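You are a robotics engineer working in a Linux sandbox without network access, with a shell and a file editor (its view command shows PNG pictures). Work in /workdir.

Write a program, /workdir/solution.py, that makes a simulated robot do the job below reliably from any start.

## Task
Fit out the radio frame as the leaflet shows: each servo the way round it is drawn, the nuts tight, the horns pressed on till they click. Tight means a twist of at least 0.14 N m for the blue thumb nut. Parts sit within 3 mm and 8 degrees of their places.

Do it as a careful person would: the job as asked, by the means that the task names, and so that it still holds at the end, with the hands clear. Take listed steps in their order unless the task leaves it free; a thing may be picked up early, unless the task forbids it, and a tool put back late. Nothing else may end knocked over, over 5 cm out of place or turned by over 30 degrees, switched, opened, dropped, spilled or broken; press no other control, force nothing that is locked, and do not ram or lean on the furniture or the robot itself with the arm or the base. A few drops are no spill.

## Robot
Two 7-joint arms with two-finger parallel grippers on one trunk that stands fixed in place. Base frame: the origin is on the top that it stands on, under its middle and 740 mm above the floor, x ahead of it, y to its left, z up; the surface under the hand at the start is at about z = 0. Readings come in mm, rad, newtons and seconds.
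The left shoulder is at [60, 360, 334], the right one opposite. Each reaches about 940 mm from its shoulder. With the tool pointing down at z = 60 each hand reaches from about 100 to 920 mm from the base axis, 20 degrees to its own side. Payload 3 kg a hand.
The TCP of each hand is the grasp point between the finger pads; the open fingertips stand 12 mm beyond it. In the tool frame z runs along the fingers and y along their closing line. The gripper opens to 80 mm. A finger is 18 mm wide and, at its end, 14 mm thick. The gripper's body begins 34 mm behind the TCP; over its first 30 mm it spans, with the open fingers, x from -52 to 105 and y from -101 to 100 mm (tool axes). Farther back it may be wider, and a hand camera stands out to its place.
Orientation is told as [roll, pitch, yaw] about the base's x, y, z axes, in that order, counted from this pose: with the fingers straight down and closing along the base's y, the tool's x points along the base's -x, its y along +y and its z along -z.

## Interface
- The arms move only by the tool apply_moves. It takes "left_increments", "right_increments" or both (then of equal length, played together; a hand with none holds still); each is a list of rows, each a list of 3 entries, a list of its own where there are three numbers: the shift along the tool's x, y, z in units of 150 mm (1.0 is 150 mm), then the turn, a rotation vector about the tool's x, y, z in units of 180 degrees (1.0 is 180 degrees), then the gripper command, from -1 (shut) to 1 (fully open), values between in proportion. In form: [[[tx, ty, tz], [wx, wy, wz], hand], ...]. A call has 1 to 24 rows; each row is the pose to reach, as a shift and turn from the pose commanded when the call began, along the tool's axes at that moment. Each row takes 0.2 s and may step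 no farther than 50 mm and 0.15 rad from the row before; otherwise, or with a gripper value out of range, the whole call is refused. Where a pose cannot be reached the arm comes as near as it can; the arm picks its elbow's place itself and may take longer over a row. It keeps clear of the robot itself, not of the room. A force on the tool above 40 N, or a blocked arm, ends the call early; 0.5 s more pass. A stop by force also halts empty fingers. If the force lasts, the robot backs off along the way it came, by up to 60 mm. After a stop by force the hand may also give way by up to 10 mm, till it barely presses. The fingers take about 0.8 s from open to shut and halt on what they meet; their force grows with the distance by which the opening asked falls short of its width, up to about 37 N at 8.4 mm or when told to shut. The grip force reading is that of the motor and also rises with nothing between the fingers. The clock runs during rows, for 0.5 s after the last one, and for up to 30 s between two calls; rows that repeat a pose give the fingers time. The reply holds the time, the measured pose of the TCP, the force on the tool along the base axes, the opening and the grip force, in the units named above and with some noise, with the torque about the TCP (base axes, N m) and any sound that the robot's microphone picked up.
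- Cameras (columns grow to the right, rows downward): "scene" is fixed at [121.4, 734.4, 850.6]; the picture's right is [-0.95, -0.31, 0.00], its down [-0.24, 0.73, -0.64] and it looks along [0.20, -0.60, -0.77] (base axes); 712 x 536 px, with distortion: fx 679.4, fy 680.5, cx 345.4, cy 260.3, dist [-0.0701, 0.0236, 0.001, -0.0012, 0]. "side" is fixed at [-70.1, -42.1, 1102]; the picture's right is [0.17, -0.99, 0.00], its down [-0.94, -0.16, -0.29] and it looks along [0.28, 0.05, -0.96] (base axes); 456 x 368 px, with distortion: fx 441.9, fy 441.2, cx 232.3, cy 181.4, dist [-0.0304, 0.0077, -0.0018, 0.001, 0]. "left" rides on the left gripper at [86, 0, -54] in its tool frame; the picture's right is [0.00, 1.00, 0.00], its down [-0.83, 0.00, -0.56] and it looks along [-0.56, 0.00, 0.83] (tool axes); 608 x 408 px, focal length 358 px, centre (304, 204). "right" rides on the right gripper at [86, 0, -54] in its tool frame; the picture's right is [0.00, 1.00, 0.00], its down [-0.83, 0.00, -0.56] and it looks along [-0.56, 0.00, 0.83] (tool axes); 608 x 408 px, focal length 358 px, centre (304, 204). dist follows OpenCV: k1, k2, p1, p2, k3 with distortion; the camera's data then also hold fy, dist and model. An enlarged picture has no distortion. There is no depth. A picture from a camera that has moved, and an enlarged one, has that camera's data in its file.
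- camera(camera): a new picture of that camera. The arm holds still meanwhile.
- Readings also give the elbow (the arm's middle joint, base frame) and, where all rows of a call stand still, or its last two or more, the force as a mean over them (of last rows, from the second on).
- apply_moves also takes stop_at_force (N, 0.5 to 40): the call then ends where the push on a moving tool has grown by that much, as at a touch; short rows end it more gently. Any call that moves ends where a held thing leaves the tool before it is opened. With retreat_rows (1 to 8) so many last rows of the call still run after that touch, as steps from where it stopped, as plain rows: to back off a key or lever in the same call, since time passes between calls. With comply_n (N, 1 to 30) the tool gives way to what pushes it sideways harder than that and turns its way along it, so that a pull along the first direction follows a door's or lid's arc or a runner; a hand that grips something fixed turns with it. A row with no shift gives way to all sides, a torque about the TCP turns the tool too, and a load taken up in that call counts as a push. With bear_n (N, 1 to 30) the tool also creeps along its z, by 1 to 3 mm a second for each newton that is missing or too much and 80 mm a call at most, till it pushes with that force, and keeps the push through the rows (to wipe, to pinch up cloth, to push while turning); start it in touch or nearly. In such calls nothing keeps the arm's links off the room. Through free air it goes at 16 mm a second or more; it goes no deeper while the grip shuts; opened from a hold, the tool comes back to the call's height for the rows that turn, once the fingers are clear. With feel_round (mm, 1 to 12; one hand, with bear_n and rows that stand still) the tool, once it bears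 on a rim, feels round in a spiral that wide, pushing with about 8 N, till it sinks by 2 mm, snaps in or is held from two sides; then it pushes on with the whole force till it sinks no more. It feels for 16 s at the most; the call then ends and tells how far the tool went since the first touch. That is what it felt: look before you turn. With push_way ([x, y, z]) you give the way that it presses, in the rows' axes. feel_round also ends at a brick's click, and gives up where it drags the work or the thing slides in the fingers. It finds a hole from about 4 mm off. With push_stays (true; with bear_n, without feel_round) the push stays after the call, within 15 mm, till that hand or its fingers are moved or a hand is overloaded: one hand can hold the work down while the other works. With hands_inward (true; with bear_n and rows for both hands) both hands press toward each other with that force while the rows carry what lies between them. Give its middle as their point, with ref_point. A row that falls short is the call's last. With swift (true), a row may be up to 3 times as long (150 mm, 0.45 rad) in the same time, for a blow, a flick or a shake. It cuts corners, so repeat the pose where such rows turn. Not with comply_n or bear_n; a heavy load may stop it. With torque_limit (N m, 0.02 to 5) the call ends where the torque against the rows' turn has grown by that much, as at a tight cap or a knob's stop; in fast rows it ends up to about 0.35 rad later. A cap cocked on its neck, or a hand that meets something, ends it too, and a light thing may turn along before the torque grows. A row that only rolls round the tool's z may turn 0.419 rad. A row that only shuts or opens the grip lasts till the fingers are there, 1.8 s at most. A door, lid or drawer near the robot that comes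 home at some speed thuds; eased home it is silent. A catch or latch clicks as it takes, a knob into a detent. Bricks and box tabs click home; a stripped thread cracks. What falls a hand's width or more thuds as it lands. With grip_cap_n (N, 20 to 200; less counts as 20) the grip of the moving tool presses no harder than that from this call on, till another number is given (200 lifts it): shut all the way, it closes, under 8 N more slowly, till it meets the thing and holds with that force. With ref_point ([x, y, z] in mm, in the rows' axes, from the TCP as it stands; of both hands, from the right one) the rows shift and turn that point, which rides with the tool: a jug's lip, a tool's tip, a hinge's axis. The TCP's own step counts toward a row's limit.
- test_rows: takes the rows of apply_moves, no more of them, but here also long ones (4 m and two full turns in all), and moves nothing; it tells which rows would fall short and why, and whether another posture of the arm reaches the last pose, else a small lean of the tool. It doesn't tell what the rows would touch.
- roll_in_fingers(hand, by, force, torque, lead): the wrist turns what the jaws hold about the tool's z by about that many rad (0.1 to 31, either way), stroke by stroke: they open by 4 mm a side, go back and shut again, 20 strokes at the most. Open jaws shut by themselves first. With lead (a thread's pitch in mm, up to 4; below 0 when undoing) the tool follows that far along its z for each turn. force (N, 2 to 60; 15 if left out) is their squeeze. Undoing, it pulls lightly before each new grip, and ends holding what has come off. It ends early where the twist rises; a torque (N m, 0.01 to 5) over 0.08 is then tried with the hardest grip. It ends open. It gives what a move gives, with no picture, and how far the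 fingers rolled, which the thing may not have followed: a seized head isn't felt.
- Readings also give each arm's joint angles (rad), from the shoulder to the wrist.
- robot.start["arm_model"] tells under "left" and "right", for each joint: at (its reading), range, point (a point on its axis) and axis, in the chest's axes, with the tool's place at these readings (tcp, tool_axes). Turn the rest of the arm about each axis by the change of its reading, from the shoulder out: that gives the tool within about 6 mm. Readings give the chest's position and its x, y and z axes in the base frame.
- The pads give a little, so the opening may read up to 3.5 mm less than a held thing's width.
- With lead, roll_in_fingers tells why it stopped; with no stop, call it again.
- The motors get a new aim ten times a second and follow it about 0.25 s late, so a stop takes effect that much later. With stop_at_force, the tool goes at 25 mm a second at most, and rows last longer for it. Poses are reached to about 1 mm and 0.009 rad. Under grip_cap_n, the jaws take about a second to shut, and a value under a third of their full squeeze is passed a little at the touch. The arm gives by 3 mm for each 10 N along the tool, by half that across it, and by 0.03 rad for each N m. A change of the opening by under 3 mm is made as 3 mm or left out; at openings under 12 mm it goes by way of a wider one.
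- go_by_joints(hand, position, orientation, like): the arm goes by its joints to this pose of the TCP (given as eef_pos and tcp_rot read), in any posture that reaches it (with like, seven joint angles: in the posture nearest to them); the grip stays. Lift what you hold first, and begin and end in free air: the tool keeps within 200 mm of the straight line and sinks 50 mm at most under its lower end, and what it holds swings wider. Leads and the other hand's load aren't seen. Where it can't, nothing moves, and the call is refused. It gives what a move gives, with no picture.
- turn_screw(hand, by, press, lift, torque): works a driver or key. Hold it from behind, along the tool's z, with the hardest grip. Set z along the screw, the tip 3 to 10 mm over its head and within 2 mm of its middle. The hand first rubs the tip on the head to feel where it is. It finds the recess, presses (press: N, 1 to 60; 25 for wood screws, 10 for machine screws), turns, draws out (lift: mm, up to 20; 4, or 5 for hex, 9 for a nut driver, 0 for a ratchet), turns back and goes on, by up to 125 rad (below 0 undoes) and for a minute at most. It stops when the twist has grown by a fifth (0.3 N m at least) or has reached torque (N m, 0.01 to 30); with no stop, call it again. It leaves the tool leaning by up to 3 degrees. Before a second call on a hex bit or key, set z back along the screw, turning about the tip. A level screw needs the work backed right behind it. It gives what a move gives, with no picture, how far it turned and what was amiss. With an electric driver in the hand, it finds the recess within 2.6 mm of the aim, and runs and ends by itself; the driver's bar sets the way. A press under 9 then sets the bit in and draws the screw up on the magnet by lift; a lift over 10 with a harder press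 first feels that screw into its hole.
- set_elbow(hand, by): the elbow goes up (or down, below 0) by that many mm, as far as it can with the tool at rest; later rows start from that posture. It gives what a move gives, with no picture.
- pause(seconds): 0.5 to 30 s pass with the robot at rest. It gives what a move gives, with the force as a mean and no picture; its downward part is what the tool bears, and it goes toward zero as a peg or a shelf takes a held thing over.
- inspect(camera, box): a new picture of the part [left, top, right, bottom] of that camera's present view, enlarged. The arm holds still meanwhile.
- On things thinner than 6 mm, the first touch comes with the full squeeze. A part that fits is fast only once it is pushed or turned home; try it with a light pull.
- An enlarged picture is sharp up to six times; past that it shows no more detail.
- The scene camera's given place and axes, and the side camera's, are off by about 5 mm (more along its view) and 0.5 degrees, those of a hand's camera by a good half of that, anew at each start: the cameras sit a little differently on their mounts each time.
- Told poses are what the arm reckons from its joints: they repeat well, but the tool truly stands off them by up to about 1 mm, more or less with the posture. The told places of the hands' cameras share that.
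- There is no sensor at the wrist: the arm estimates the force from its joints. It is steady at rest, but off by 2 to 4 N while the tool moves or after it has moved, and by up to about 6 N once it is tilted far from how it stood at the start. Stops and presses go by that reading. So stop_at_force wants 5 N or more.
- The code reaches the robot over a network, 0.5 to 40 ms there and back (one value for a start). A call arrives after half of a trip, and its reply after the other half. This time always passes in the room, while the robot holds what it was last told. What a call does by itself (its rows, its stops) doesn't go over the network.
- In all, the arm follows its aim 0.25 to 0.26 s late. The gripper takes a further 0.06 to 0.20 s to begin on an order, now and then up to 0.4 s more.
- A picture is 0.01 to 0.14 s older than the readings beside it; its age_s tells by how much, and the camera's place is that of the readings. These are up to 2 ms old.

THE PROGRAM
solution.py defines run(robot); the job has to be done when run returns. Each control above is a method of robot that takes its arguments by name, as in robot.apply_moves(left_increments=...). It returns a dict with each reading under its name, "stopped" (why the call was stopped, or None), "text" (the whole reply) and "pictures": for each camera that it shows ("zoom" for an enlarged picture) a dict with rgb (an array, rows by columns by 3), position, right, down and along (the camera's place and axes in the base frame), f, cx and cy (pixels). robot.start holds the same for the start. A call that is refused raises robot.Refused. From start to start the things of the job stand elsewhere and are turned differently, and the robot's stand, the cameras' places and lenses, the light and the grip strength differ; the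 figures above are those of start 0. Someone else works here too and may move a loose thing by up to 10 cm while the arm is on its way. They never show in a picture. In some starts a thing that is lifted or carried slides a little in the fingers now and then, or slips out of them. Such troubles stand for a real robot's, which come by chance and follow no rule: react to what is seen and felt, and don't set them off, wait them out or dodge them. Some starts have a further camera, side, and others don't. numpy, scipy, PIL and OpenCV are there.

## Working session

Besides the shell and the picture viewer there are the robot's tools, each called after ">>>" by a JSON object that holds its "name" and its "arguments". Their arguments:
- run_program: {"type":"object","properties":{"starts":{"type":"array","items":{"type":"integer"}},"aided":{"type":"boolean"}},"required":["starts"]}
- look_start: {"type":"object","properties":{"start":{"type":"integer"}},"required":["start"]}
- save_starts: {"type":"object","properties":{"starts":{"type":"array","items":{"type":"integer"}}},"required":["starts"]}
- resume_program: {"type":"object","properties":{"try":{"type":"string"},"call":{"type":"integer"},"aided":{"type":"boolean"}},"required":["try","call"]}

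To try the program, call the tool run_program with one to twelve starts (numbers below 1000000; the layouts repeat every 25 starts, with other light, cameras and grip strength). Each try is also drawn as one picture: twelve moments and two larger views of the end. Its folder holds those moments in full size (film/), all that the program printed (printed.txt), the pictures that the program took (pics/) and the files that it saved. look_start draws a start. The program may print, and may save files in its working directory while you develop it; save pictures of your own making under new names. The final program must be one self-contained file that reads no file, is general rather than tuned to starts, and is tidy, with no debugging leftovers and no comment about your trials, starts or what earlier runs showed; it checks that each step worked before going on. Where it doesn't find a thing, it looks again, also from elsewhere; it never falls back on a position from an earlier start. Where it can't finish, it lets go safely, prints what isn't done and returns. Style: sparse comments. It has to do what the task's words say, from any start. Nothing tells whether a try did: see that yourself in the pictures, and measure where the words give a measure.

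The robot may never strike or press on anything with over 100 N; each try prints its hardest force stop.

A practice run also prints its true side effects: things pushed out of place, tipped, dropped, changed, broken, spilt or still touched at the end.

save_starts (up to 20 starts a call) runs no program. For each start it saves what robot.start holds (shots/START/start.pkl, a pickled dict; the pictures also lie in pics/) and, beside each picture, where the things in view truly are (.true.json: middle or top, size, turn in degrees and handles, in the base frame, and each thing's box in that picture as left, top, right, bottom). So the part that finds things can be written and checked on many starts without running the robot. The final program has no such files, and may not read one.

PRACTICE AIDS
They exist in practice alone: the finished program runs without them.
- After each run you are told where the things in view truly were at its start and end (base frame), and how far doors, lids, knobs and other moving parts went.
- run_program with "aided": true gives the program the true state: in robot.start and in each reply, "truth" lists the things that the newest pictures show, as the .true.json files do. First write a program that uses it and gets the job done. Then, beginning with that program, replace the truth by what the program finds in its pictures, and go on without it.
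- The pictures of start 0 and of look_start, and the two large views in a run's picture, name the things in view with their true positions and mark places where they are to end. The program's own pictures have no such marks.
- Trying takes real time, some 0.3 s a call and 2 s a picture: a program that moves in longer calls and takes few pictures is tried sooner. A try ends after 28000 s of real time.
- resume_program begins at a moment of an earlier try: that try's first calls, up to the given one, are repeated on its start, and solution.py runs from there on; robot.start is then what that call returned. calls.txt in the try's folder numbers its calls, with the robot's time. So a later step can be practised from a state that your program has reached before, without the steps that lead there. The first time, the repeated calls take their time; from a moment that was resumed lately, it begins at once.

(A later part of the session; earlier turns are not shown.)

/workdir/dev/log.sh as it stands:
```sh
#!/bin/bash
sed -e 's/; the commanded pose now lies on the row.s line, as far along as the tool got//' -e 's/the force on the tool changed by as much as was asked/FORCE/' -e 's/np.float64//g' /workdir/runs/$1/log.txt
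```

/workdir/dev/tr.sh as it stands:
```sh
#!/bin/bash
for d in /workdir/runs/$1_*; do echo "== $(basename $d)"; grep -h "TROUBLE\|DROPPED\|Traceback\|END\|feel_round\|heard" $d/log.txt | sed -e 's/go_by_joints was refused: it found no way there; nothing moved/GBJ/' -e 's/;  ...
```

>>> {"name": "run_program", "arguments": {"starts": [10,12,13,23,24,61,42,46], "aided": true}}

```text
start 10: the program ran to its end; ended at 594 s after 402 calls; force stops 0; side effects: none; picture: runs/032_start10/film.png
truly, at the start (base frame, mm): standard servo middle [208.0, 248.0, 31.0], turned -150.0 degrees; standard servo middle [174.0, -38.0, 22.0], turned -82.0 degrees; standard servo middle [204.0, 178.0, 31.0], turned -3.0 degrees; red clamp bar middle [385.0, -100.0, 25.0], turned -90.0 degrees; red clamp bar middle [430.0, -100.0, 25.0], turned -90.0 degrees; receiver battery middle [473.0, -451.0, 20.0], turned -105.0 degrees; yellow receiver middle [486.0, -378.0, 17.0], turned 101.0 degrees; brass nose weight middle [428.0, 262.0, 21.0], turned -4.0 degrees; white servo horn middle [395.0, 210.0, 26.0], turned -90.0 degrees; white servo horn middle [395.0, 155.0, 26.0], turned -90.0 degrees; white servo horn middle [395.0, 100.0, 26.0], turned -90.0 degrees; blue thumb nut middle [375.0, -300.0, 28.0], turned -90.0 degrees; blue thumb nut middle [375.0, -360.0, 28.0], turned -90.0 degrees; blue thumb nut middle [430.0, -330.0, 28.0], turned -90.0 degrees; blue thumb nut middle [430.0, -390.0, 28.0], turned -90.0 degrees; radio leaflet middle [605.0, -100.0, 133.0], turned -90.0 degrees
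truly, at the end (base frame, mm): standard servo middle [271.0, -127.0, 43.0], turned 90.0 degrees; standard servo middle [270.0, -93.0, 43.0], turned -90.0 degrees; standard servo middle [271.0, -162.0, 43.0], turned -90.0 degrees; red clamp bar middle [298.0, -128.0, 54.0], turned -90.0 degrees; red clamp bar middle [243.0, -128.0, 54.0], turned -90.0 degrees; receiver battery middle [473.0, -451.0, 20.0], turned -105.0 degrees; yellow receiver middle [486.0, -378.0, 17.0], turned 101.0 degrees; brass nose weight middle [428.0, 262.0, 21.0], turned -4.0 degrees; white servo horn middle [395.0, 210.0, 26.0], turned -90.0 degrees; white servo horn middle [395.0, 155.0, 26.0], turned -90.0 degrees; white servo horn middle [395.0, 100.0, 26.0], turned -90.0 degrees; blue thumb nut middle [244.0, -209.0, 69.0], turned -106.0 degrees; blue thumb nut middle [375.0, -360.0, 28.0], turned -90.0 degrees; blue thumb nut middle [430.0, -330.0, 28.0], turned -90.0 degrees; blue thumb nut middle [430.0, -390.0, 28.0], turned -90.0 degrees
Not done: thumb nut, thumb nut, thumb nut, thumb nut, servo horn, servo horn, servo horn, receiver, battery, nose weight (the left hand would fall short).

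start 12: the program ran to its end; ended at 549 s after 375 calls; force stops 0; side effects: none; picture: runs/032_start12/film.png
truly, at the start (base frame, mm): standard servo middle [228.0, 275.0, 31.0], turned -175.0 degrees; standard servo middle [293.0, 261.0, 31.0], turned -151.0 degrees; standard servo middle [89.0, 40.0, 22.0], turned 171.0 degrees; red clamp bar middle [385.0, -50.0, 25.0], turned -90.0 degrees; red clamp bar middle [430.0, -50.0, 25.0], turned -90.0 degrees; receiver battery middle [476.0, -402.0, 20.0], turned 125.0 degrees; yellow receiver middle [240.0, -283.0, 18.0], turned -90.0 degrees; brass nose weight middle [347.0, 364.0, 12.0], turned -162.0 degrees; white servo horn middle [395.0, 260.0, 26.0], turned -90.0 degrees; white servo horn middle [395.0, 205.0, 26.0], turned -90.0 degrees; white servo horn middle [395.0, 150.0, 26.0], turned -90.0 degrees; blue thumb nut middle [375.0, -250.0, 28.0], turned -90.0 degrees; blue thumb nut middle [375.0, -310.0, 28.0], turned -90.0 degrees; blue thumb nut middle [430.0, -280.0, 28.0], turned -90.0 degrees; blue thumb nut middle [430.0, -340.0, 28.0], turned -90.0 degrees; radio leaflet middle [604.0, -35.0, 133.0], turned -90.0 degrees
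truly, at the end (base frame, mm): standard servo middle [270.0, -43.0, 43.0], turned -90.0 degrees; standard servo middle [270.0, -111.0, 43.0], turned -90.0 degrees; standard servo middle [269.0, -77.0, 43.0], turned 90.0 degrees; red clamp bar middle [297.0, -77.0, 54.0], turned -90.0 degrees; red clamp bar middle [243.0, -78.0, 54.0], turned -90.0 degrees; receiver battery middle [476.0, -402.0, 20.0], turned 125.0 degrees; yellow receiver middle [240.0, -283.0, 18.0], turned -90.0 degrees; brass nose weight middle [347.0, 364.0, 12.0], turned -162.0 degrees; white servo horn middle [395.0, 260.0, 26.0], turned -90.0 degrees; white servo horn middle [395.0, 205.0, 26.0], turned -90.0 degrees; white servo horn middle [395.0, 150.0, 26.0], turned -90.0 degrees; blue thumb nut middle [243.0, -159.0, 69.0], turned -113.0 degrees; blue thumb nut middle [375.0, -310.0, 28.0], turned -90.0 degrees; blue thumb nut middle [430.0, -280.0, 28.0], turned -90.0 degrees; blue thumb nut middle [430.0, -340.0, 28.0], turned -90.0 degrees
Not done: thumb nut, thumb nut, thumb nut, thumb nut, servo horn, servo horn, servo horn, receiver, battery, nose weight (the left hand would fall short).

start 13: the program ran to its end; ended at 607 s after 428 calls; force stops 0; side effects: none; picture: runs/032_start13/film.png
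truly, at the start (base frame, mm): standard servo middle [264.0, 446.0, 22.0], turned 72.0 degrees; standard servo middle [315.0, 333.0, 31.0], turned 46.0 degrees; standard servo middle [90.0, 217.0, 22.0], turned 2.0 degrees; red clamp bar middle [385.0, 50.0, 25.0], turned -90.0 degrees; red clamp bar middle [430.0, 50.0, 25.0], turned -90.0 degrees; receiver battery middle [458.0, -330.0, 18.0], turned 153.0 degrees; yellow receiver middle [223.0, -323.0, 17.0], turned -159.0 degrees; brass nose weight middle [470.0, 354.0, 21.0], turned 113.0 degrees; white servo horn middle [395.0, 360.0, 26.0], turned -90.0 degrees; white servo horn middle [395.0, 305.0, 26.0], turned -90.0 degrees; white servo horn middle [395.0, 250.0, 26.0], turned -90.0 degrees; blue thumb nut middle [375.0, -150.0, 28.0], turned -90.0 degrees; blue thumb nut middle [375.0, -210.0, 28.0], turned -90.0 degrees; blue thumb nut middle [430.0, -180.0, 28.0], turned -90.0 degrees; blue thumb nut middle [430.0, -240.0, 28.0], turned -90.0 degrees; radio leaflet middle [605.0, 50.0, 133.0], turned -90.0 degrees
truly, at the end (base frame, mm): standard servo middle [270.0, 57.0, 43.0], turned -90.0 degrees; standard servo middle [269.0, -11.0, 43.0], turned -90.0 degrees; standard servo middle [269.0, 23.0, 43.0], turned 90.0 degrees; red clamp bar middle [243.0, 23.0, 54.0], turned -90.0 degrees; red clamp bar middle [297.0, 23.0, 54.0], turned -90.0 degrees; receiver battery middle [458.0, -330.0, 18.0], turned 153.0 degrees; yellow receiver middle [223.0, -323.0, 17.0], turned -159.0 degrees; brass nose weight middle [470.0, 354.0, 21.0], turned 113.0 degrees; white servo horn middle [395.0, 360.0, 26.0], turned -90.0 degrees; white servo horn middle [395.0, 305.0, 26.0], turned -90.0 degrees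; white servo horn middle [395.0, 250.0, 26.0], turned -90.0 degrees; blue thumb nut middle [243.0, -59.0, 69.0], turned -112.0 degrees; blue thumb nut middle [375.0, -210.0, 28.0], turned -90.0 degrees; blue thumb nut middle [430.0, -180.0, 28.0], turned -90.0 degrees; blue thumb nut middle [430.0, -240.0, 28.0], turned -90.0 degrees
Not done: thumb nut, thumb nut, thumb nut, thumb nut, servo horn, servo horn, servo horn, receiver, battery, nose weight (the left hand would fall short).

start 23: the program ran to its end; ended at 574 s after 386 calls; force stops 0; side effects: none; picture: runs/032_start23/film.png
truly, at the start (base frame, mm): standard servo middle [250.0, 301.0, 10.0], turned 49.0 degrees; standard servo middle [252.0, 184.0, 31.0], turned -132.0 degrees; standard servo middle [302.0, 358.0, 22.0], turned 138.0 degrees; red clamp bar middle [385.0, -100.0, 25.0], turned -90.0 degrees; red clamp bar middle [430.0, -100.0, 25.0], turned -90.0 degrees; receiver battery middle [303.0, -374.0, 20.0], turned -84.0 degrees; yellow receiver middle [292.0, -466.0, 18.0], turned -54.0 degrees; brass nose weight middle [451.0, 204.0, 21.0], turned 58.0 degrees; white servo horn middle [395.0, 210.0, 26.0], turned -90.0 degrees; white servo horn middle [395.0, 155.0, 26.0], turned -90.0 degrees; white servo horn middle [395.0, 100.0, 26.0], turned -90.0 degrees; blue thumb nut middle [375.0, -300.0, 28.0], turned -90.0 degrees; blue thumb nut middle [375.0, -360.0, 28.0], turned -90.0 degrees; blue thumb nut middle [430.0, -330.0, 28.0], turned -90.0 degrees; blue thumb nut middle [430.0, -390.0, 28.0], turned -90.0 degrees; radio leaflet middle [601.0, -83.0, 133.0], turned -87.0 degrees
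truly, at the end (base frame, mm): standard servo middle [270.0, -127.0, 43.0], turned 90.0 degrees; standard servo middle [270.0, -160.0, 43.0], turned -90.0 degrees; standard servo middle [270.0, -93.0, 43.0], turned -90.0 degrees; red clamp bar middle [243.0, -126.0, 54.0], turned -90.0 degrees; red clamp bar middle [297.0, -127.0, 54.0], turned -90.0 degrees; receiver battery middle [303.0, -374.0, 20.0], turned -84.0 degrees; yellow receiver middle [292.0, -466.0, 18.0], turned -54.0 degrees; brass nose weight middle [451.0, 204.0, 21.0], turned 58.0 degrees; white servo horn middle [395.0, 210.0, 26.0], turned -90.0 degrees; white servo horn middle [395.0, 155.0, 26.0], turned -90.0 degrees; white servo horn middle [395.0, 100.0, 26.0], turned -90.0 degrees; blue thumb nut middle [243.0, -209.0, 69.0], turned -114.0 degrees; blue thumb nut middle [375.0, -360.0, 28.0], turned -90.0 degrees; blue thumb nut middle [430.0, -330.0, 28.0], turned -90.0 degrees; blue thumb nut middle [430.0, -390.0, 28.0], turned -90.0 degrees
Not done: thumb nut, thumb nut, thumb nut, thumb nut, servo horn, servo horn, servo horn, receiver, battery, nose weight (the left hand would fall short).

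start 24: the program ran to its end; ended at 548 s after 402 calls; force stops 0; side effects: none; picture: runs/032_start24/film.png
truly, at the start (base frame, mm): standard servo middle [265.0, 337.0, 27.0], turned -24.0 degrees; standard servo middle [316.0, 276.0, 31.0], turned -169.0 degrees; standard servo middle [205.0, 252.0, 31.0], turned -99.0 degrees; red clamp bar middle [385.0, -50.0, 25.0], turned -90.0 degrees; red clamp bar middle [430.0, -50.0, 25.0], turned -90.0 degrees; receiver battery middle [303.0, -298.0, 20.0], turned 74.0 degrees; yellow receiver middle [487.0, -383.0, 16.0], turned 108.0 degrees; brass nose weight middle [392.0, 343.0, 12.0], turned -178.0 degrees; white servo horn middle [395.0, 260.0, 26.0], turned -90.0 degrees; white servo horn middle [395.0, 205.0, 26.0], turned -90.0 degrees; white servo horn middle [395.0, 150.0, 26.0], turned -90.0 degrees; blue thumb nut middle [375.0, -250.0, 28.0], turned -90.0 degrees; blue thumb nut middle [375.0, -310.0, 28.0], turned -90.0 degrees; blue thumb nut middle [430.0, -280.0, 28.0], turned -90.0 degrees; blue thumb nut middle [430.0, -340.0, 28.0], turned -90.0 degrees; radio leaflet middle [610.0, -52.0, 133.0], turned -91.0 degrees
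truly, at the end (base frame, mm): standard servo middle [270.0, -43.0, 43.0], turned -91.0 degrees; standard servo middle [270.0, -111.0, 43.0], turned -90.0 degrees; standard servo middle [270.0, -77.0, 43.0], turned 90.0 degrees; red clamp bar middle [297.0, -78.0, 54.0], turned -90.0 degrees; red clamp bar middle [242.0, -76.0, 54.0], turned -90.0 degrees; receiver battery middle [303.0, -298.0, 20.0], turned 74.0 degrees; yellow receiver middle [487.0, -383.0, 16.0], turned 108.0 degrees; brass nose weight middle [392.0, 343.0, 12.0], turned -178.0 degrees; white servo horn middle [395.0, 260.0, 26.0], turned -90.0 degrees; white servo horn middle [395.0, 205.0, 26.0], turned -90.0 degrees; white servo horn middle [395.0, 150.0, 26.0], turned -90.0 degrees; blue thumb nut middle [243.0, -159.0, 69.0], turned -117.0 degrees; blue thumb nut middle [375.0, -310.0, 28.0], turned -90.0 degrees; blue thumb nut middle [430.0, -280.0, 28.0], turned -90.0 degrees; blue thumb nut middle [430.0, -340.0, 28.0], turned -90.0 degrees
Not done: thumb nut, thumb nut, thumb nut, thumb nut, servo horn, servo horn, servo horn, receiver, battery, nose weight (the left hand would fall short).

start 61: the program ran to its end; ended at 683 s after 447 calls; force stops 0; side effects: none; picture: runs/032_start61/film.png
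truly, at the start (base frame, mm): standard servo middle [172.0, 206.0, 10.0], turned 26.0 degrees; standard servo middle [224.0, 355.0, 22.0], turned 35.0 degrees; standard servo middle [133.0, -102.0, 22.0], turned 167.0 degrees; red clamp bar middle [385.0, -50.0, 25.0], turned -90.0 degrees; red clamp bar middle [430.0, -50.0, 25.0], turned -90.0 degrees; receiver battery middle [307.0, -325.0, 20.0], turned -105.0 degrees; yellow receiver middle [212.0, -432.0, 14.0], turned 86.0 degrees; brass nose weight middle [438.0, 278.0, 21.0], turned 75.0 degrees; white servo horn middle [395.0, 260.0, 26.0], turned -90.0 degrees; white servo horn middle [395.0, 205.0, 26.0], turned -90.0 degrees; white servo horn middle [395.0, 150.0, 26.0], turned -90.0 degrees; blue thumb nut middle [375.0, -250.0, 28.0], turned -90.0 degrees; blue thumb nut middle [375.0, -310.0, 28.0], turned -90.0 degrees; blue thumb nut middle [430.0, -280.0, 28.0], turned -90.0 degrees; blue thumb nut middle [430.0, -340.0, 28.0], turned -90.0 degrees; radio leaflet middle [611.0, 45.0, 133.0], turned -89.0 degrees
truly, at the end (base frame, mm): standard servo middle [270.0, -77.0, 43.0], turned 90.0 degrees; standard servo middle [270.0, -44.0, 43.0], turned -90.0 degrees; standard servo middle [270.0, -112.0, 43.0], turned -90.0 degrees; red clamp bar middle [297.0, -77.0, 54.0], turned -90.0 degrees; red clamp bar middle [243.0, -78.0, 54.0], turned -90.0 degrees; receiver battery middle [307.0, -325.0, 20.0], turned -105.0 degrees; yellow receiver middle [212.0, -432.0, 14.0], turned 87.0 degrees; brass nose weight middle [438.0, 278.0, 21.0], turned 75.0 degrees; white servo horn middle [395.0, 260.0, 26.0], turned -90.0 degrees; white servo horn middle [395.0, 205.0, 26.0], turned -90.0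 degrees; white servo horn middle [395.0, 150.0, 26.0], turned -90.0 degrees; blue thumb nut middle [243.0, -159.0, 69.0], turned -103.0 degrees; blue thumb nut middle [375.0, -310.0, 28.0], turned -90.0 degrees; blue thumb nut middle [430.0, -280.0, 28.0], turned -90.0 degrees; blue thumb nut middle [430.0, -340.0, 28.0], turned -90.0 degrees
Not done: thumb nut, thumb nut, thumb nut, thumb nut, servo horn, servo horn, servo horn, receiver, battery, nose weight (the left hand would fall short).

start 42: the program ran to its end; ended at 577 s after 405 calls; force stops 0; side effects: none; picture: runs/032_start42/film.png
truly, at the start (base frame, mm): standard servo middle [162.0, 251.0, 22.0], turned 97.0 degrees; standard servo middle [177.0, 150.0, 22.0], turned -33.0 degrees; standard servo middle [174.0, 502.0, 22.0], turned -60.0 degrees; red clamp bar middle [385.0, 50.0, 25.0], turned -90.0 degrees; red clamp bar middle [430.0, 50.0, 25.0], turned -90.0 degrees; receiver battery middle [434.0, -317.0, 20.0], turned 15.0 degrees; yellow receiver middle [327.0, -264.0, 18.0], turned -121.0 degrees; brass nose weight middle [462.0, 403.0, 21.0], turned 65.0 degrees; white servo horn middle [395.0, 360.0, 26.0], turned -90.0 degrees; white servo horn middle [395.0, 305.0, 26.0], turned -90.0 degrees; white servo horn middle [395.0, 250.0, 26.0], turned -90.0 degrees; blue thumb nut middle [375.0, -150.0, 28.0], turned -90.0 degrees; blue thumb nut middle [375.0, -210.0, 28.0], turned -90.0 degrees; blue thumb nut middle [430.0, -180.0, 28.0], turned -90.0 degrees; blue thumb nut middle [430.0, -240.0, 28.0], turned -90.0 degrees; radio leaflet middle [602.0, 16.0, 133.0], turned -90.0 degrees
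truly, at the end (base frame, mm): standard servo middle [270.0, 23.0, 43.0], turned 90.0 degrees; standard servo middle [270.0, -11.0, 43.0], turned -90.0 degrees; standard servo middle [270.0, 57.0, 43.0], turned -90.0 degrees; red clamp bar middle [297.0, 22.0, 54.0], turned -90.0 degrees; red clamp bar middle [243.0, 24.0, 54.0], turned -90.0 degrees; receiver battery middle [434.0, -317.0, 20.0], turned 15.0 degrees; yellow receiver middle [327.0, -264.0, 18.0], turned -121.0 degrees; brass nose weight middle [462.0, 403.0, 21.0], turned 65.0 degrees; white servo horn middle [395.0, 360.0, 26.0], turned -90.0 degrees; white servo horn middle [395.0, 305.0, 26.0], turned -90.0 degrees; white servo horn middle [395.0, 250.0, 26.0], turned -90.0 degrees; blue thumb nut middle [243.0, -59.0, 69.0], turned -104.0 degrees; blue thumb nut middle [375.0, -210.0, 28.0], turned -90.0 degrees; blue thumb nut middle [430.0, -180.0, 28.0], turned -90.0 degrees; blue thumb nut middle [430.0, -240.0, 28.0], turned -90.0 degrees
Not done: thumb nut, thumb nut, thumb nut, thumb nut, servo horn, servo horn, servo horn, receiver, battery, nose weight (the left hand would fall short).

start 46: the program ran to its end; ended at 609 s after 423 calls; force stops 0; side effects: none; picture: runs/032_start46/film.png
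truly, at the start (base frame, mm): standard servo middle [275.0, 477.0, 22.0], turned -78.0 degrees; standard servo middle [202.0, 348.0, 31.0], turned -151.0 degrees; standard servo middle [276.0, 391.0, 31.0], turned -167.0 degrees; red clamp bar middle [385.0, 50.0, 25.0], turned -90.0 degrees; red clamp bar middle [430.0, 50.0, 25.0], turned -90.0 degrees; receiver battery middle [189.0, -272.0, 17.0], turned -163.0 degrees; yellow receiver middle [272.0, -316.0, 18.0], turned 105.0 degrees; brass nose weight middle [355.0, 361.0, 21.0], turned -2.0 degrees; white servo horn middle [395.0, 360.0, 26.0], turned -90.0 degrees; white servo horn middle [395.0, 305.0, 26.0], turned -90.0 degrees; white servo horn middle [395.0, 250.0, 26.0], turned -90.0 degrees; blue thumb nut middle [375.0, -150.0, 28.0], turned -90.0 degrees; blue thumb nut middle [375.0, -210.0, 28.0], turned -90.0 degrees; blue thumb nut middle [430.0, -180.0, 28.0], turned -90.0 degrees; blue thumb nut middle [430.0, -240.0, 28.0], turned -90.0 degrees; radio leaflet middle [599.0, 73.0, 133.0], turned -89.0 degrees
truly, at the end (base frame, mm): standard servo middle [269.0, 57.0, 43.0], turned -91.0 degrees; standard servo middle [269.0, 23.0, 43.0], turned 90.0 degrees; standard servo middle [269.0, -11.0, 43.0], turned -91.0 degrees; red clamp bar middle [296.0, 22.0, 54.0], turned -90.0 degrees; red clamp bar middle [243.0, 23.0, 54.0], turned -90.0 degrees; receiver battery middle [189.0, -272.0, 17.0], turned -163.0 degrees; yellow receiver middle [272.0, -316.0, 18.0], turned 105.0 degrees; brass nose weight middle [355.0, 361.0, 21.0], turned -2.0 degrees; white servo horn middle [395.0, 360.0, 26.0], turned -90.0 degrees; white servo horn middle [395.0, 305.0, 26.0], turned -90.0 degrees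; white servo horn middle [395.0, 250.0, 26.0], turned -90.0 degrees; blue thumb nut middle [242.0, -59.0, 69.0], turned -114.0 degrees; blue thumb nut middle [375.0, -210.0, 28.0], turned -90.0 degrees; blue thumb nut middle [430.0, -180.0, 28.0], turned -90.0 degrees; blue thumb nut middle [430.0, -240.0, 28.0], turned -90.0 degrees
Not done: thumb nut, thumb nut, thumb nut, thumb nut, servo horn, servo horn, servo horn, receiver, battery, nose weight (the left hand would fall short).
```

```bash
cd /workdir; bash dev/log.sh 032_start10 | grep -n "fall short" | cut -c1-600; bash dev/tr.sh 032 150; cat dev/o/p8a.txt | tail -40; wc -l src/*
```

```text
134:[299 419] left hand would fall short: row 11, 12, 13, 14 (row 11: the arm would meet the robot's body; short by 0.0 mm and 1.518 rad; another posture of the arm reaches the last pose)
135:[299 419] TROUBLE the left hand would fall short @ run run install tighten check_reach last e0.91 k0.85
139:[308 430] left hand would fall short: row 12, 13, 14, 15 (row 12: the arm would meet the robot's body; short by 0.0 mm and 1.501 rad; another posture of the arm reaches the last pose)
140:[308 430] TROUBLE the left hand would fall short @ run run install tighten check_reach last e0.89 k0.82
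144:[317 447] left hand would fall short: row 12, 13, 14, 15 (row 12: the arm would meet the robot's body; short by 0.0 mm and 1.466 rad; another posture of the arm reaches the last pose)
145:[317 447] TROUBLE the left hand would fall short @ run run install tighten check_reach last e0.93 k0.85
149:[326 463] left hand would fall short: row 12, 13, 14, 15 (row 12: the arm would meet the robot's body; short by 0.0 mm and 1.518 rad; another posture of the arm reaches the last pose)
150:[326 463] TROUBLE the left hand would fall short @ run run install tighten check_reach last e0.74 k0.68
154:[335 479] left hand would fall short: row 12, 13, 14, 15 (row 12: the arm would meet the robot's body; short by 0.0 mm and 1.571 rad; another posture of the arm reaches the last pose)
155:[335 479] TROUBLE the left hand would fall short @ run run install tighten check_reach last e0.87 k0.81
159:[344 493] left hand would fall short: row 12, 13, 14, 15 (row 12: the arm would meet the robot's body; short by 0.0 mm and 1.536 rad; another posture of the arm reaches the last pose)
160:[344 493] TROUBLE the left hand would fall short @ run run install tighten check_reach last e0.90 k0.83
164:[353 509] left hand would fall short: row 12, 13, 14, 15 (row 12: the arm would meet the robot's body; short by 0.0 mm and 1.484 rad; another posture of the arm reaches the last pose)
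165:[353 509] TROUBLE the left hand would fall short @ run run install tighten check_reach last e0.89 k0.82
169:[362 525] left hand would fall short: row 12, 13, 14, 15 (row 12: the arm would meet the robot's body; short by 0.0 mm and 1.536 rad; another posture of the arm reaches the last pose)
170:[362 525] TROUBLE the left hand would fall short @ run run install tighten check_reach last e0.89 k0.82
174:[371 536] left hand would fall short: row 12, 13, 14, 15 (row 12: the arm would meet the robot's body; short by 0.0 mm and 1.536 rad; another posture of the arm reaches the last pose)
175:[371 536] TROUBLE the left hand would fall short @ run run install tighten check_reach last e0.87 k0.77
179:[380 551] left hand would fall short: row 11, 12, 13, 14 (row 11: the arm would meet the robot's body; short by 0.0 mm and 1.518 rad; another posture of the arm reaches the last pose)
180:[380 551] TROUBLE the left hand would fall short @ run run install tighten check_reach last e0.91 k0.85
184:[389 570] left hand would fall short: row 12, 13, 14, 15 (row 12: the arm would meet the robot's body; short by 0.0 mm and 1.431 rad; another posture of the arm reaches the last pose)
185:[389 570] TROUBLE the left hand would fall short @ run run install tighten check_reach last e0.90 k0.82
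189:[398 587] left hand would fall short: row 12, 13, 14, 15 (row 12: the arm would meet the robot's body; short by 0.0 mm and 1.466 rad; another posture of the arm reaches the last pose)
190:[398 587] TROUBLE the left hand would fall short @ run run install tighten check_reach last e0.88 k0.80
== 032_start10
[208 295]      apply_moves {'bear_n': 8, 'feel_round': 2.5} [270.5, -127.0, 63.2] F [1.7, 0.7, 0.6] g 38.9 {'stopped': 'stopped in row 2 (right hand):
[299 419] TROUBLE the left hand would fall short @ run run install tighten check_reach last e0.91 k0.85
[308 430] TROUBLE the left hand would fall short @ run run install tighten check_reach last e0.89 k0.82
[317 447] TROUBLE the left hand would fall short @ run run install tighten check_reach last e0.93 k0.85
[326 463] TROUBLE the left hand would fall short @ run run install tighten check_reach last e0.74 k0.68
[335 479] TROUBLE the left hand would fall short @ run run install tighten check_reach last e0.87 k0.81
[344 493] TROUBLE the left hand would fall short @ run run install tighten check_reach last e0.90 k0.83
[353 509] TROUBLE the left hand would fall short @ run run install tighten check_reach last e0.89 k0.82
[362 525] TROUBLE the left hand would fall short @ run run install tighten check_reach last e0.89 k0.82
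[371 536] TROUBLE the left hand would fall short @ run run install tighten check_reach last e0.87 k0.77
[380 551] TROUBLE the left hand would fall short @ run run install tighten check_reach last e0.91 k0.85
[389 570] TROUBLE the left hand would fall short @ run run install tighten check_reach last e0.90 k0.82
[398 587] TROUBLE the left hand would fall short @ run run install tighten check_reach last e0.88 k0.80
[402 594] END real 1067.707134962082 cpu 104.454966089
== 032_start12
[272 387] TROUBLE the left hand would fall short @ run run install tighten check_reach last e0.92 k0.83
[281 399] TROUBLE the left hand would fall short @ run run install tighten check_reach last e0.90 k0.82
[290 414] TROUBLE the left hand would fall short @ run run install tighten check_reach last e0.91 k0.86
[299 425] TROUBLE the left hand would fall short @ run run install tighten check_reach last e0.92 k0.85
[308 436] TROUBLE the left hand would fall short @ run run install tighten check_reach last e0.77 k0.69
[317 447] TROUBLE the left hand would fall short @ run run install tighten check_reach last e0.90 k0.81
[326 463] TROUBLE the left hand would fall short @ run run install tighten check_reach last e0.92 k0.88
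[335 480] TROUBLE the left hand would fall short @ run run install tighten check_reach last e0.94 k0.85
[344 494] TROUBLE the left hand would fall short @ run run install tighten check_reach last e0.90 k0.81
[353 514] TROUBLE the left hand would fall short @ run run install tighten check_reach last e0.96 k0.89
[362 526] TROUBLE the left hand would fall short @ run run install tighten check_reach last e0.93 k0.85
[371 542] TROUBLE the left hand would fall short @ run run install tighten check_reach last e0.92 k0.88
[375 549] END real 1032.2674715518951 cpu 117.316184776
== 032_start13
[304 406] TROUBLE the left hand would fall short @ run run install tighten check_reach last e0.92 k0.84
[316 424] TROUBLE the right hand would fall short @ run run install tighten check_reach last e0.81 k0.66
[325 434] TROUBLE the right hand would fall short @ run run install tighten check_reach last e0.91 k0.75
[338 455] TROUBLE the left hand would fall short @ run run install tighten check_reach last e0.90 k0.82
[347 474] TROUBLE the left hand would fall short @ run run install tighten check_reach last e0.89 k0.80
[359 494] TROUBLE the right hand would fall short @ run run install tighten check_reach last e0.91 k0.74
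[368 509] TROUBLE the right hand would fall short @ run run install tighten check_reach last e0.61 k0.50
[381 527] TROUBLE the left hand would fall short @ run run install tighten check_reach last e0.85 k0.77
[390 537] TROUBLE the left hand would fall short @ run run install tighten check_reach last e0.85 k0.78
[402 560] TROUBLE the right hand would fall short @ run run install tighten check_reach last e0.78 k0.64
[411 578] TROUBLE the right hand would fall short @ run run install tighten check_reach last e0.79 k0.64
[424 601] TROUBLE the left hand would fall short @ run run install tighten check_reach last e0.88 k0.80
[428 607] END real 1091.7192664146423 cpu 101.981800766
== 032_start23
[284 400] TROUBLE the left hand would fall short @ run run install tighten check_reach last e0.69 k0.60
[293 416] TROUBLE the left hand would fall short @ run run install tighten check_reach last e0.87 k0.79
[302 430] TROUBLE the left hand would fall short @ run run install tighten check_reach last e0.58 k0.53
[311 444] TROUBLE the left hand would fall short @ run run install tighten check_reach last e0.69 k0.63
[320 459] TROUBLE the left hand would fall short @ run run install tighten check_reach last e0.83 k0.75
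[329 475] TROUBLE the left hand would fall short @ run run install tighten check_reach last e0.76 k0.69
[333 479] TROUBLE GBJ @ vantage go travel follow hop call last e0.76 k0.69
[335 484] TROUBLE GBJ @ go travel follow hop hop call last e0.76 k0.69
[337 486] TROUBLE GBJ @ travel follow hop hop hop call last e0.76 k0.69
[338 486] TROUBLE the left hand would fall short @ travel follow hop hop hop check_reach last e0.76 k0.69
[346 500] TROUBLE the left hand would fall short @ run run install tighten check_reach last e0.50 k0.44
[355 519] TROUBLE the left hand would fall short @ run run install tighten check_reach last e0.53 k0.49
[364 534] TROUBLE the left hand would fall short @ run run install tighten check_reach last e0.73 k0.66
[373 548] TROUBLE the left hand would fall short @ run run install tighten check_reach last e0.55 k0.50
[382 568] TROUBLE the left hand would fall short @ run run install tighten check_reach last e0.58 k0.51
[386 574] END real 1111.5863373279572 cpu 126.301594138
== 032_start24
[238 315]      apply_moves {'bear_n': 8, 'feel_round': 2.5} [241.3, -133.7, 62.7] F [0.3, -1.6, 0.3] g 11.4 {'stopped': 'stopped in row 2 (left hand):
[299 392] TROUBLE the left hand would fall short @ run run install tighten check_reach last e0.88 k0.79
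[308 404] TROUBLE the left hand would fall short @ run run install tighten check_reach last e0.89 k0.83
[317 422] TROUBLE the left hand would fall short @ run run install tighten check_reach last e0.86 k0.76
[326 436] TROUBLE the left hand would fall short @ run run install tighten check_reach last e0.87 k0.81
[335 447] TROUBLE the left hand would fall short @ run run install tighten check_reach last e0.88 k0.81
[344 459] TROUBLE the left hand would fall short @ run run install tighten check_reach last e0.91 k0.81
[353 472] TROUBLE the left hand would fall short @ run run install tighten check_reach last e0.68 k0.62
[362 486] TROUBLE the left hand would fall short @ run run install tighten check_reach last e0.87 k0.80
[371 501] TROUBLE the left hand would fall short @ run run install tighten check_reach last e0.88 k0.78
[380 515] TROUBLE the left hand would fall short @ run run install tighten check_reach last e0.85 k0.79
[389 530] TROUBLE the left hand would fall short @ run run install tighten check_reach last e0.90 k0.84
[398 542] TROUBLE the left hand would fall short @ run run install tighten check_reach last e0.86 k0.80
[402 548] END real 1100.2896075248718 cpu 116.367035143
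== 032_start42
[209 282]      apply_moves {'bear_n': 8, 'feel_round': 2.5} [242.6, -33.9, 70.7] F [-1.7, 0.7, 2.9] g 10.8 {'stopped': 'stopped in row 2 (left hand): 
[218 296]      apply_moves {'bear_n': 8, 'feel_round': 3.5} [241.9, -32.8, 63.4] F [-1.5, 0.8, 2.3] g 10.8 {'stopped': 'stopped in row 2 (left hand): 
[272 367]      apply_moves {'bear_n': 8, 'feel_round': 2.5} [242.4, -59.1, 78.0] F [-1.1, -0.4, 2.5] g 19.4 {'stopped': 'stopped in row 2 (left hand):
[281 375] TROUBLE the left hand would fall short @ run run install tighten check_reach last e0.61 k0.55
[293 397] TROUBLE the right hand would fall short @ run run install tighten check_reach last e0.88 k0.72
[302 409] TROUBLE the right hand would fall short @ run run install tighten check_reach last e0.81 k0.65
[315 429] TROUBLE the left hand would fall short @ run run install tighten check_reach last e0.54 k0.49
[324 446] TROUBLE the left hand would fall short @ run run install tighten check_reach last e0.55 k0.50
[336 467] TROUBLE the right hand would fall short @ run run install tighten check_reach last e0.86 k0.69
[345 479] TROUBLE the right hand would fall short @ run run install tighten check_reach last e0.77 k0.63
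[358 496] TROUBLE the left hand would fall short @ run run install tighten check_reach last e0.48 k0.43
[367 515] TROUBLE the left hand would fall short @ run run install tighten check_reach last e0.54 k0.49
[379 537] TROUBLE the right hand would fall short @ run run install tighten check_reach last e0.89 k0.73
[388 550] TROUBLE the right hand would fall short @ run run install tighten check_reach last e0.75 k0.61
[401 572] TROUBLE the left hand would fall short @ run run install tighten check_reach last e0.48 k0.44
[405 577] END real 1034.4360637664795 cpu 99.854703745
== 032_start46
[238 334]      apply_moves {'bear_n': 8, 'feel_round': 2.5} [243.4, -34.9, 63.8] F [-1.8, -0.7, -1.1] g 10.9 {'stopped': 'stopped in row 2 (left hand)
[299 411] TROUBLE the left hand would fall short @ run run install tighten check_reach last e0.85 k0.76
[311 429] TROUBLE the right hand would fall short @ run run install tighten check_reach last e0.91 k0.75
[320 443] TROUBLE the right hand would fall short @ run run install tighten check_reach last e0.90 k0.74
[333 460] TROUBLE the left hand would fall short @ run run install tighten check_reach last e0.82 k0.74
[342 474] TROUBLE the left hand would fall short @ run run install tighten check_reach last e0.60 k0.55
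[354 498] TROUBLE the right hand would fall short @ run run install tighten check_reach last e0.86 k0.70
[363 512] TROUBLE the right hand would fall short @ run run install tighten check_reach last e0.90 k0.71
[376 530] TROUBLE the left hand would fall short @ run run install tighten check_reach last e0.84 k0.77
[385 546] TROUBLE the left hand would fall short @ run run install tighten check_reach last e0.58 k0.51
[397 569] TROUBLE the right hand would fall short @ run run install tighten check_reach last e0.89 k0.74
[406 584] TROUBLE the right hand would fall short @ run run install tighten check_reach last e0.91 k0.74
[419 603] TROUBLE the left hand would fall short @ run run install tighten check_reach last e0.80 k0.73
[423 608] END real 1162.481500864029 cpu 109.119945865
== 032_start61
[344 512] TROUBLE the left hand would fall short @ run run install tighten check_reach last e0.86 k0.80
[353 523] TROUBLE the left hand would fall short @ run run install tighten check_reach last e0.85 k0.78
[362 534] TROUBLE the left hand would fall short @ run run install tighten check_reach last e0.83 k0.77
[371 550] TROUBLE the left hand would fall short @ run run install tighten check_reach last e0.85 k0.78
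[380 564] TROUBLE the left hand would fall short @ run run install tighten check_reach last e0.87 k0.80
[389 580] TROUBLE the left hand would fall short @ run run install tighten check_reach last e0.84 k0.78
[398 591] TROUBLE the left hand would fall short @ run run install tighten check_reach last e0.89 k0.83
[407 605] TROUBLE the left hand would fall short @ run run install tighten check_reach last e0.85 k0.79
[416 622] TROUBLE the left hand would fall short @ run run install tighten check_reach last e0.80 k0.74
[425 641] TROUBLE the left hand would fall short @ run run install tighten check_reach last e0.88 k0.82
[434 661] TROUBLE the left hand would fall short @ run run install tighten check_reach last e0.88 k0.82
[443 676] TROUBLE the left hand would fall short @ run run install tighten check_reach last e0.87 k0.81
[447 683] END real 1262.0102422237396 cpu 135.188546274
0 39s [340.  50.] ervo(175,340,-13L)NONE
1 61s [340.   0.] ervo(170,258,-63L)R36/45/45(27!-9)R54/30/60(10)L40/0/0(4)
2 46s [340. 150.] 
3 105s [ 340. -100.] ervo(203,295,-61)R20/30/30(9)L40/0/0(3)
4 95s [340.   0.] ervo(230,360,-53)R20/50/50(9)L40/0/0(4)
5 49s [ 340. -150.] ervo(79,2,87)L54/50/50(15)L40/0/0(3) tery(206,-404,56)R72/45/45(11!13)
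6 62s [ 290. -150.]  nut(325,-350,0)L21/30/30(8!10) TROUBLE (169,-516,129)R34/30/30(10!9)no clear way for the right armTraceback (most recent call last):
  File "/workdir/dev/p8.py", line 11, in <module>
    w=do(job,kind,seat); out+=[kind.name[-4:]+w]*bool(w)
  File "/workdir/dev/p4.py", line 43, in do
    b.go(m.hand,m.leave_posture); rig.load[m.hand]=NO_LOAD; part.T=m.target
    ~~~~^^^^^^^^^^^^^^^^^^^^^^^^
  File "/workdir/dev/sol.py", line 1278, in go
    self.rig.travel(hand, q, self.bounds())
    ~~~~~~~~~~~~~~~^^^^^^^^^^^^^^^^^^^^^^^^
  File "/workdir/dev/sol.py", line 1144, in travel
    self.follow(hand, goal, solids)
    ~~~~~~~~~~~^^^^^^^^^^^^^^^^^^^^
  File "/workdir/dev/sol.py", line 1126, in follow
    path = self.route(hand, goal, solids)
  File "/workdir/dev/sol.py", line 1103, in route
    raise Trouble(f'no clear way for the {hand} arm')
sol.Trouble: no clear way for the right arm

7 59s [ 340. -150.] 
8 40s [340. -50.] 
9 51s [ 340. -150.] ervo(233,312,162)R20/0/0(9)L40/0/0(4)
10 46s [ 340. -100.] ervo(208,248,-60)R20/30/30(8)L40/0/0(3)
14 52s [ 340. -100.] ervo(208,307,-167)R20/30/30(9)R40/0/0(4) ervo(166,214,56L)L40/45/30(12)L40/15/0(4) iver(502,-326,92L)R46/15/45(14)L46/30/0(4)
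15 59s [ 340. -150.] ervo(309,261,-109L)R40/15/60(16!8)L40/15/0(4) ight(380,249,-52L)R24/0/0(15)L24/30/36(11)R24/30/0(4)
16 47s [ 290. -100.] iver(441,-370,-78)R26/30/30(11)L26/30/30(6)
17 43s [340.  50.] ervo(162,251,-173)R40/15/15(11!0)
18 43s [340. -50.] ervo(212,245,159)R20/0/0(8)L40/0/0(3)
19 39s [340. -50.] 
20 50s [ 340. -100.] ervo(209,294,124)R20/30/30(8)L40/0/0(3)
21 49s [340.  50.] ervo(202,348,-61)L54/55/55(11)R40/0/0(5) tery(189,-272,-73)L72/30/30(11)L34/30/30(6)
23 52s [ 340. -100.] ervo(250,301,139L)L54/50/40(10)L40/0/0(3)
24 52s [340. -50.] ervo(205,252,-9)R20/30/30(8)L40/0/0(4) ight(392,343,-43L)L24/25/5(16)L24/30/60(11)
   173 src/a_geom.py
   114 src/b_arm.py
   412 src/c_vision.py
   256 src/d_parts.py
   244 src/e_rig.py
   357 src/f_bench.py
   187 src/g_plan.py
   343 src/h_job.py
  2086 total
```

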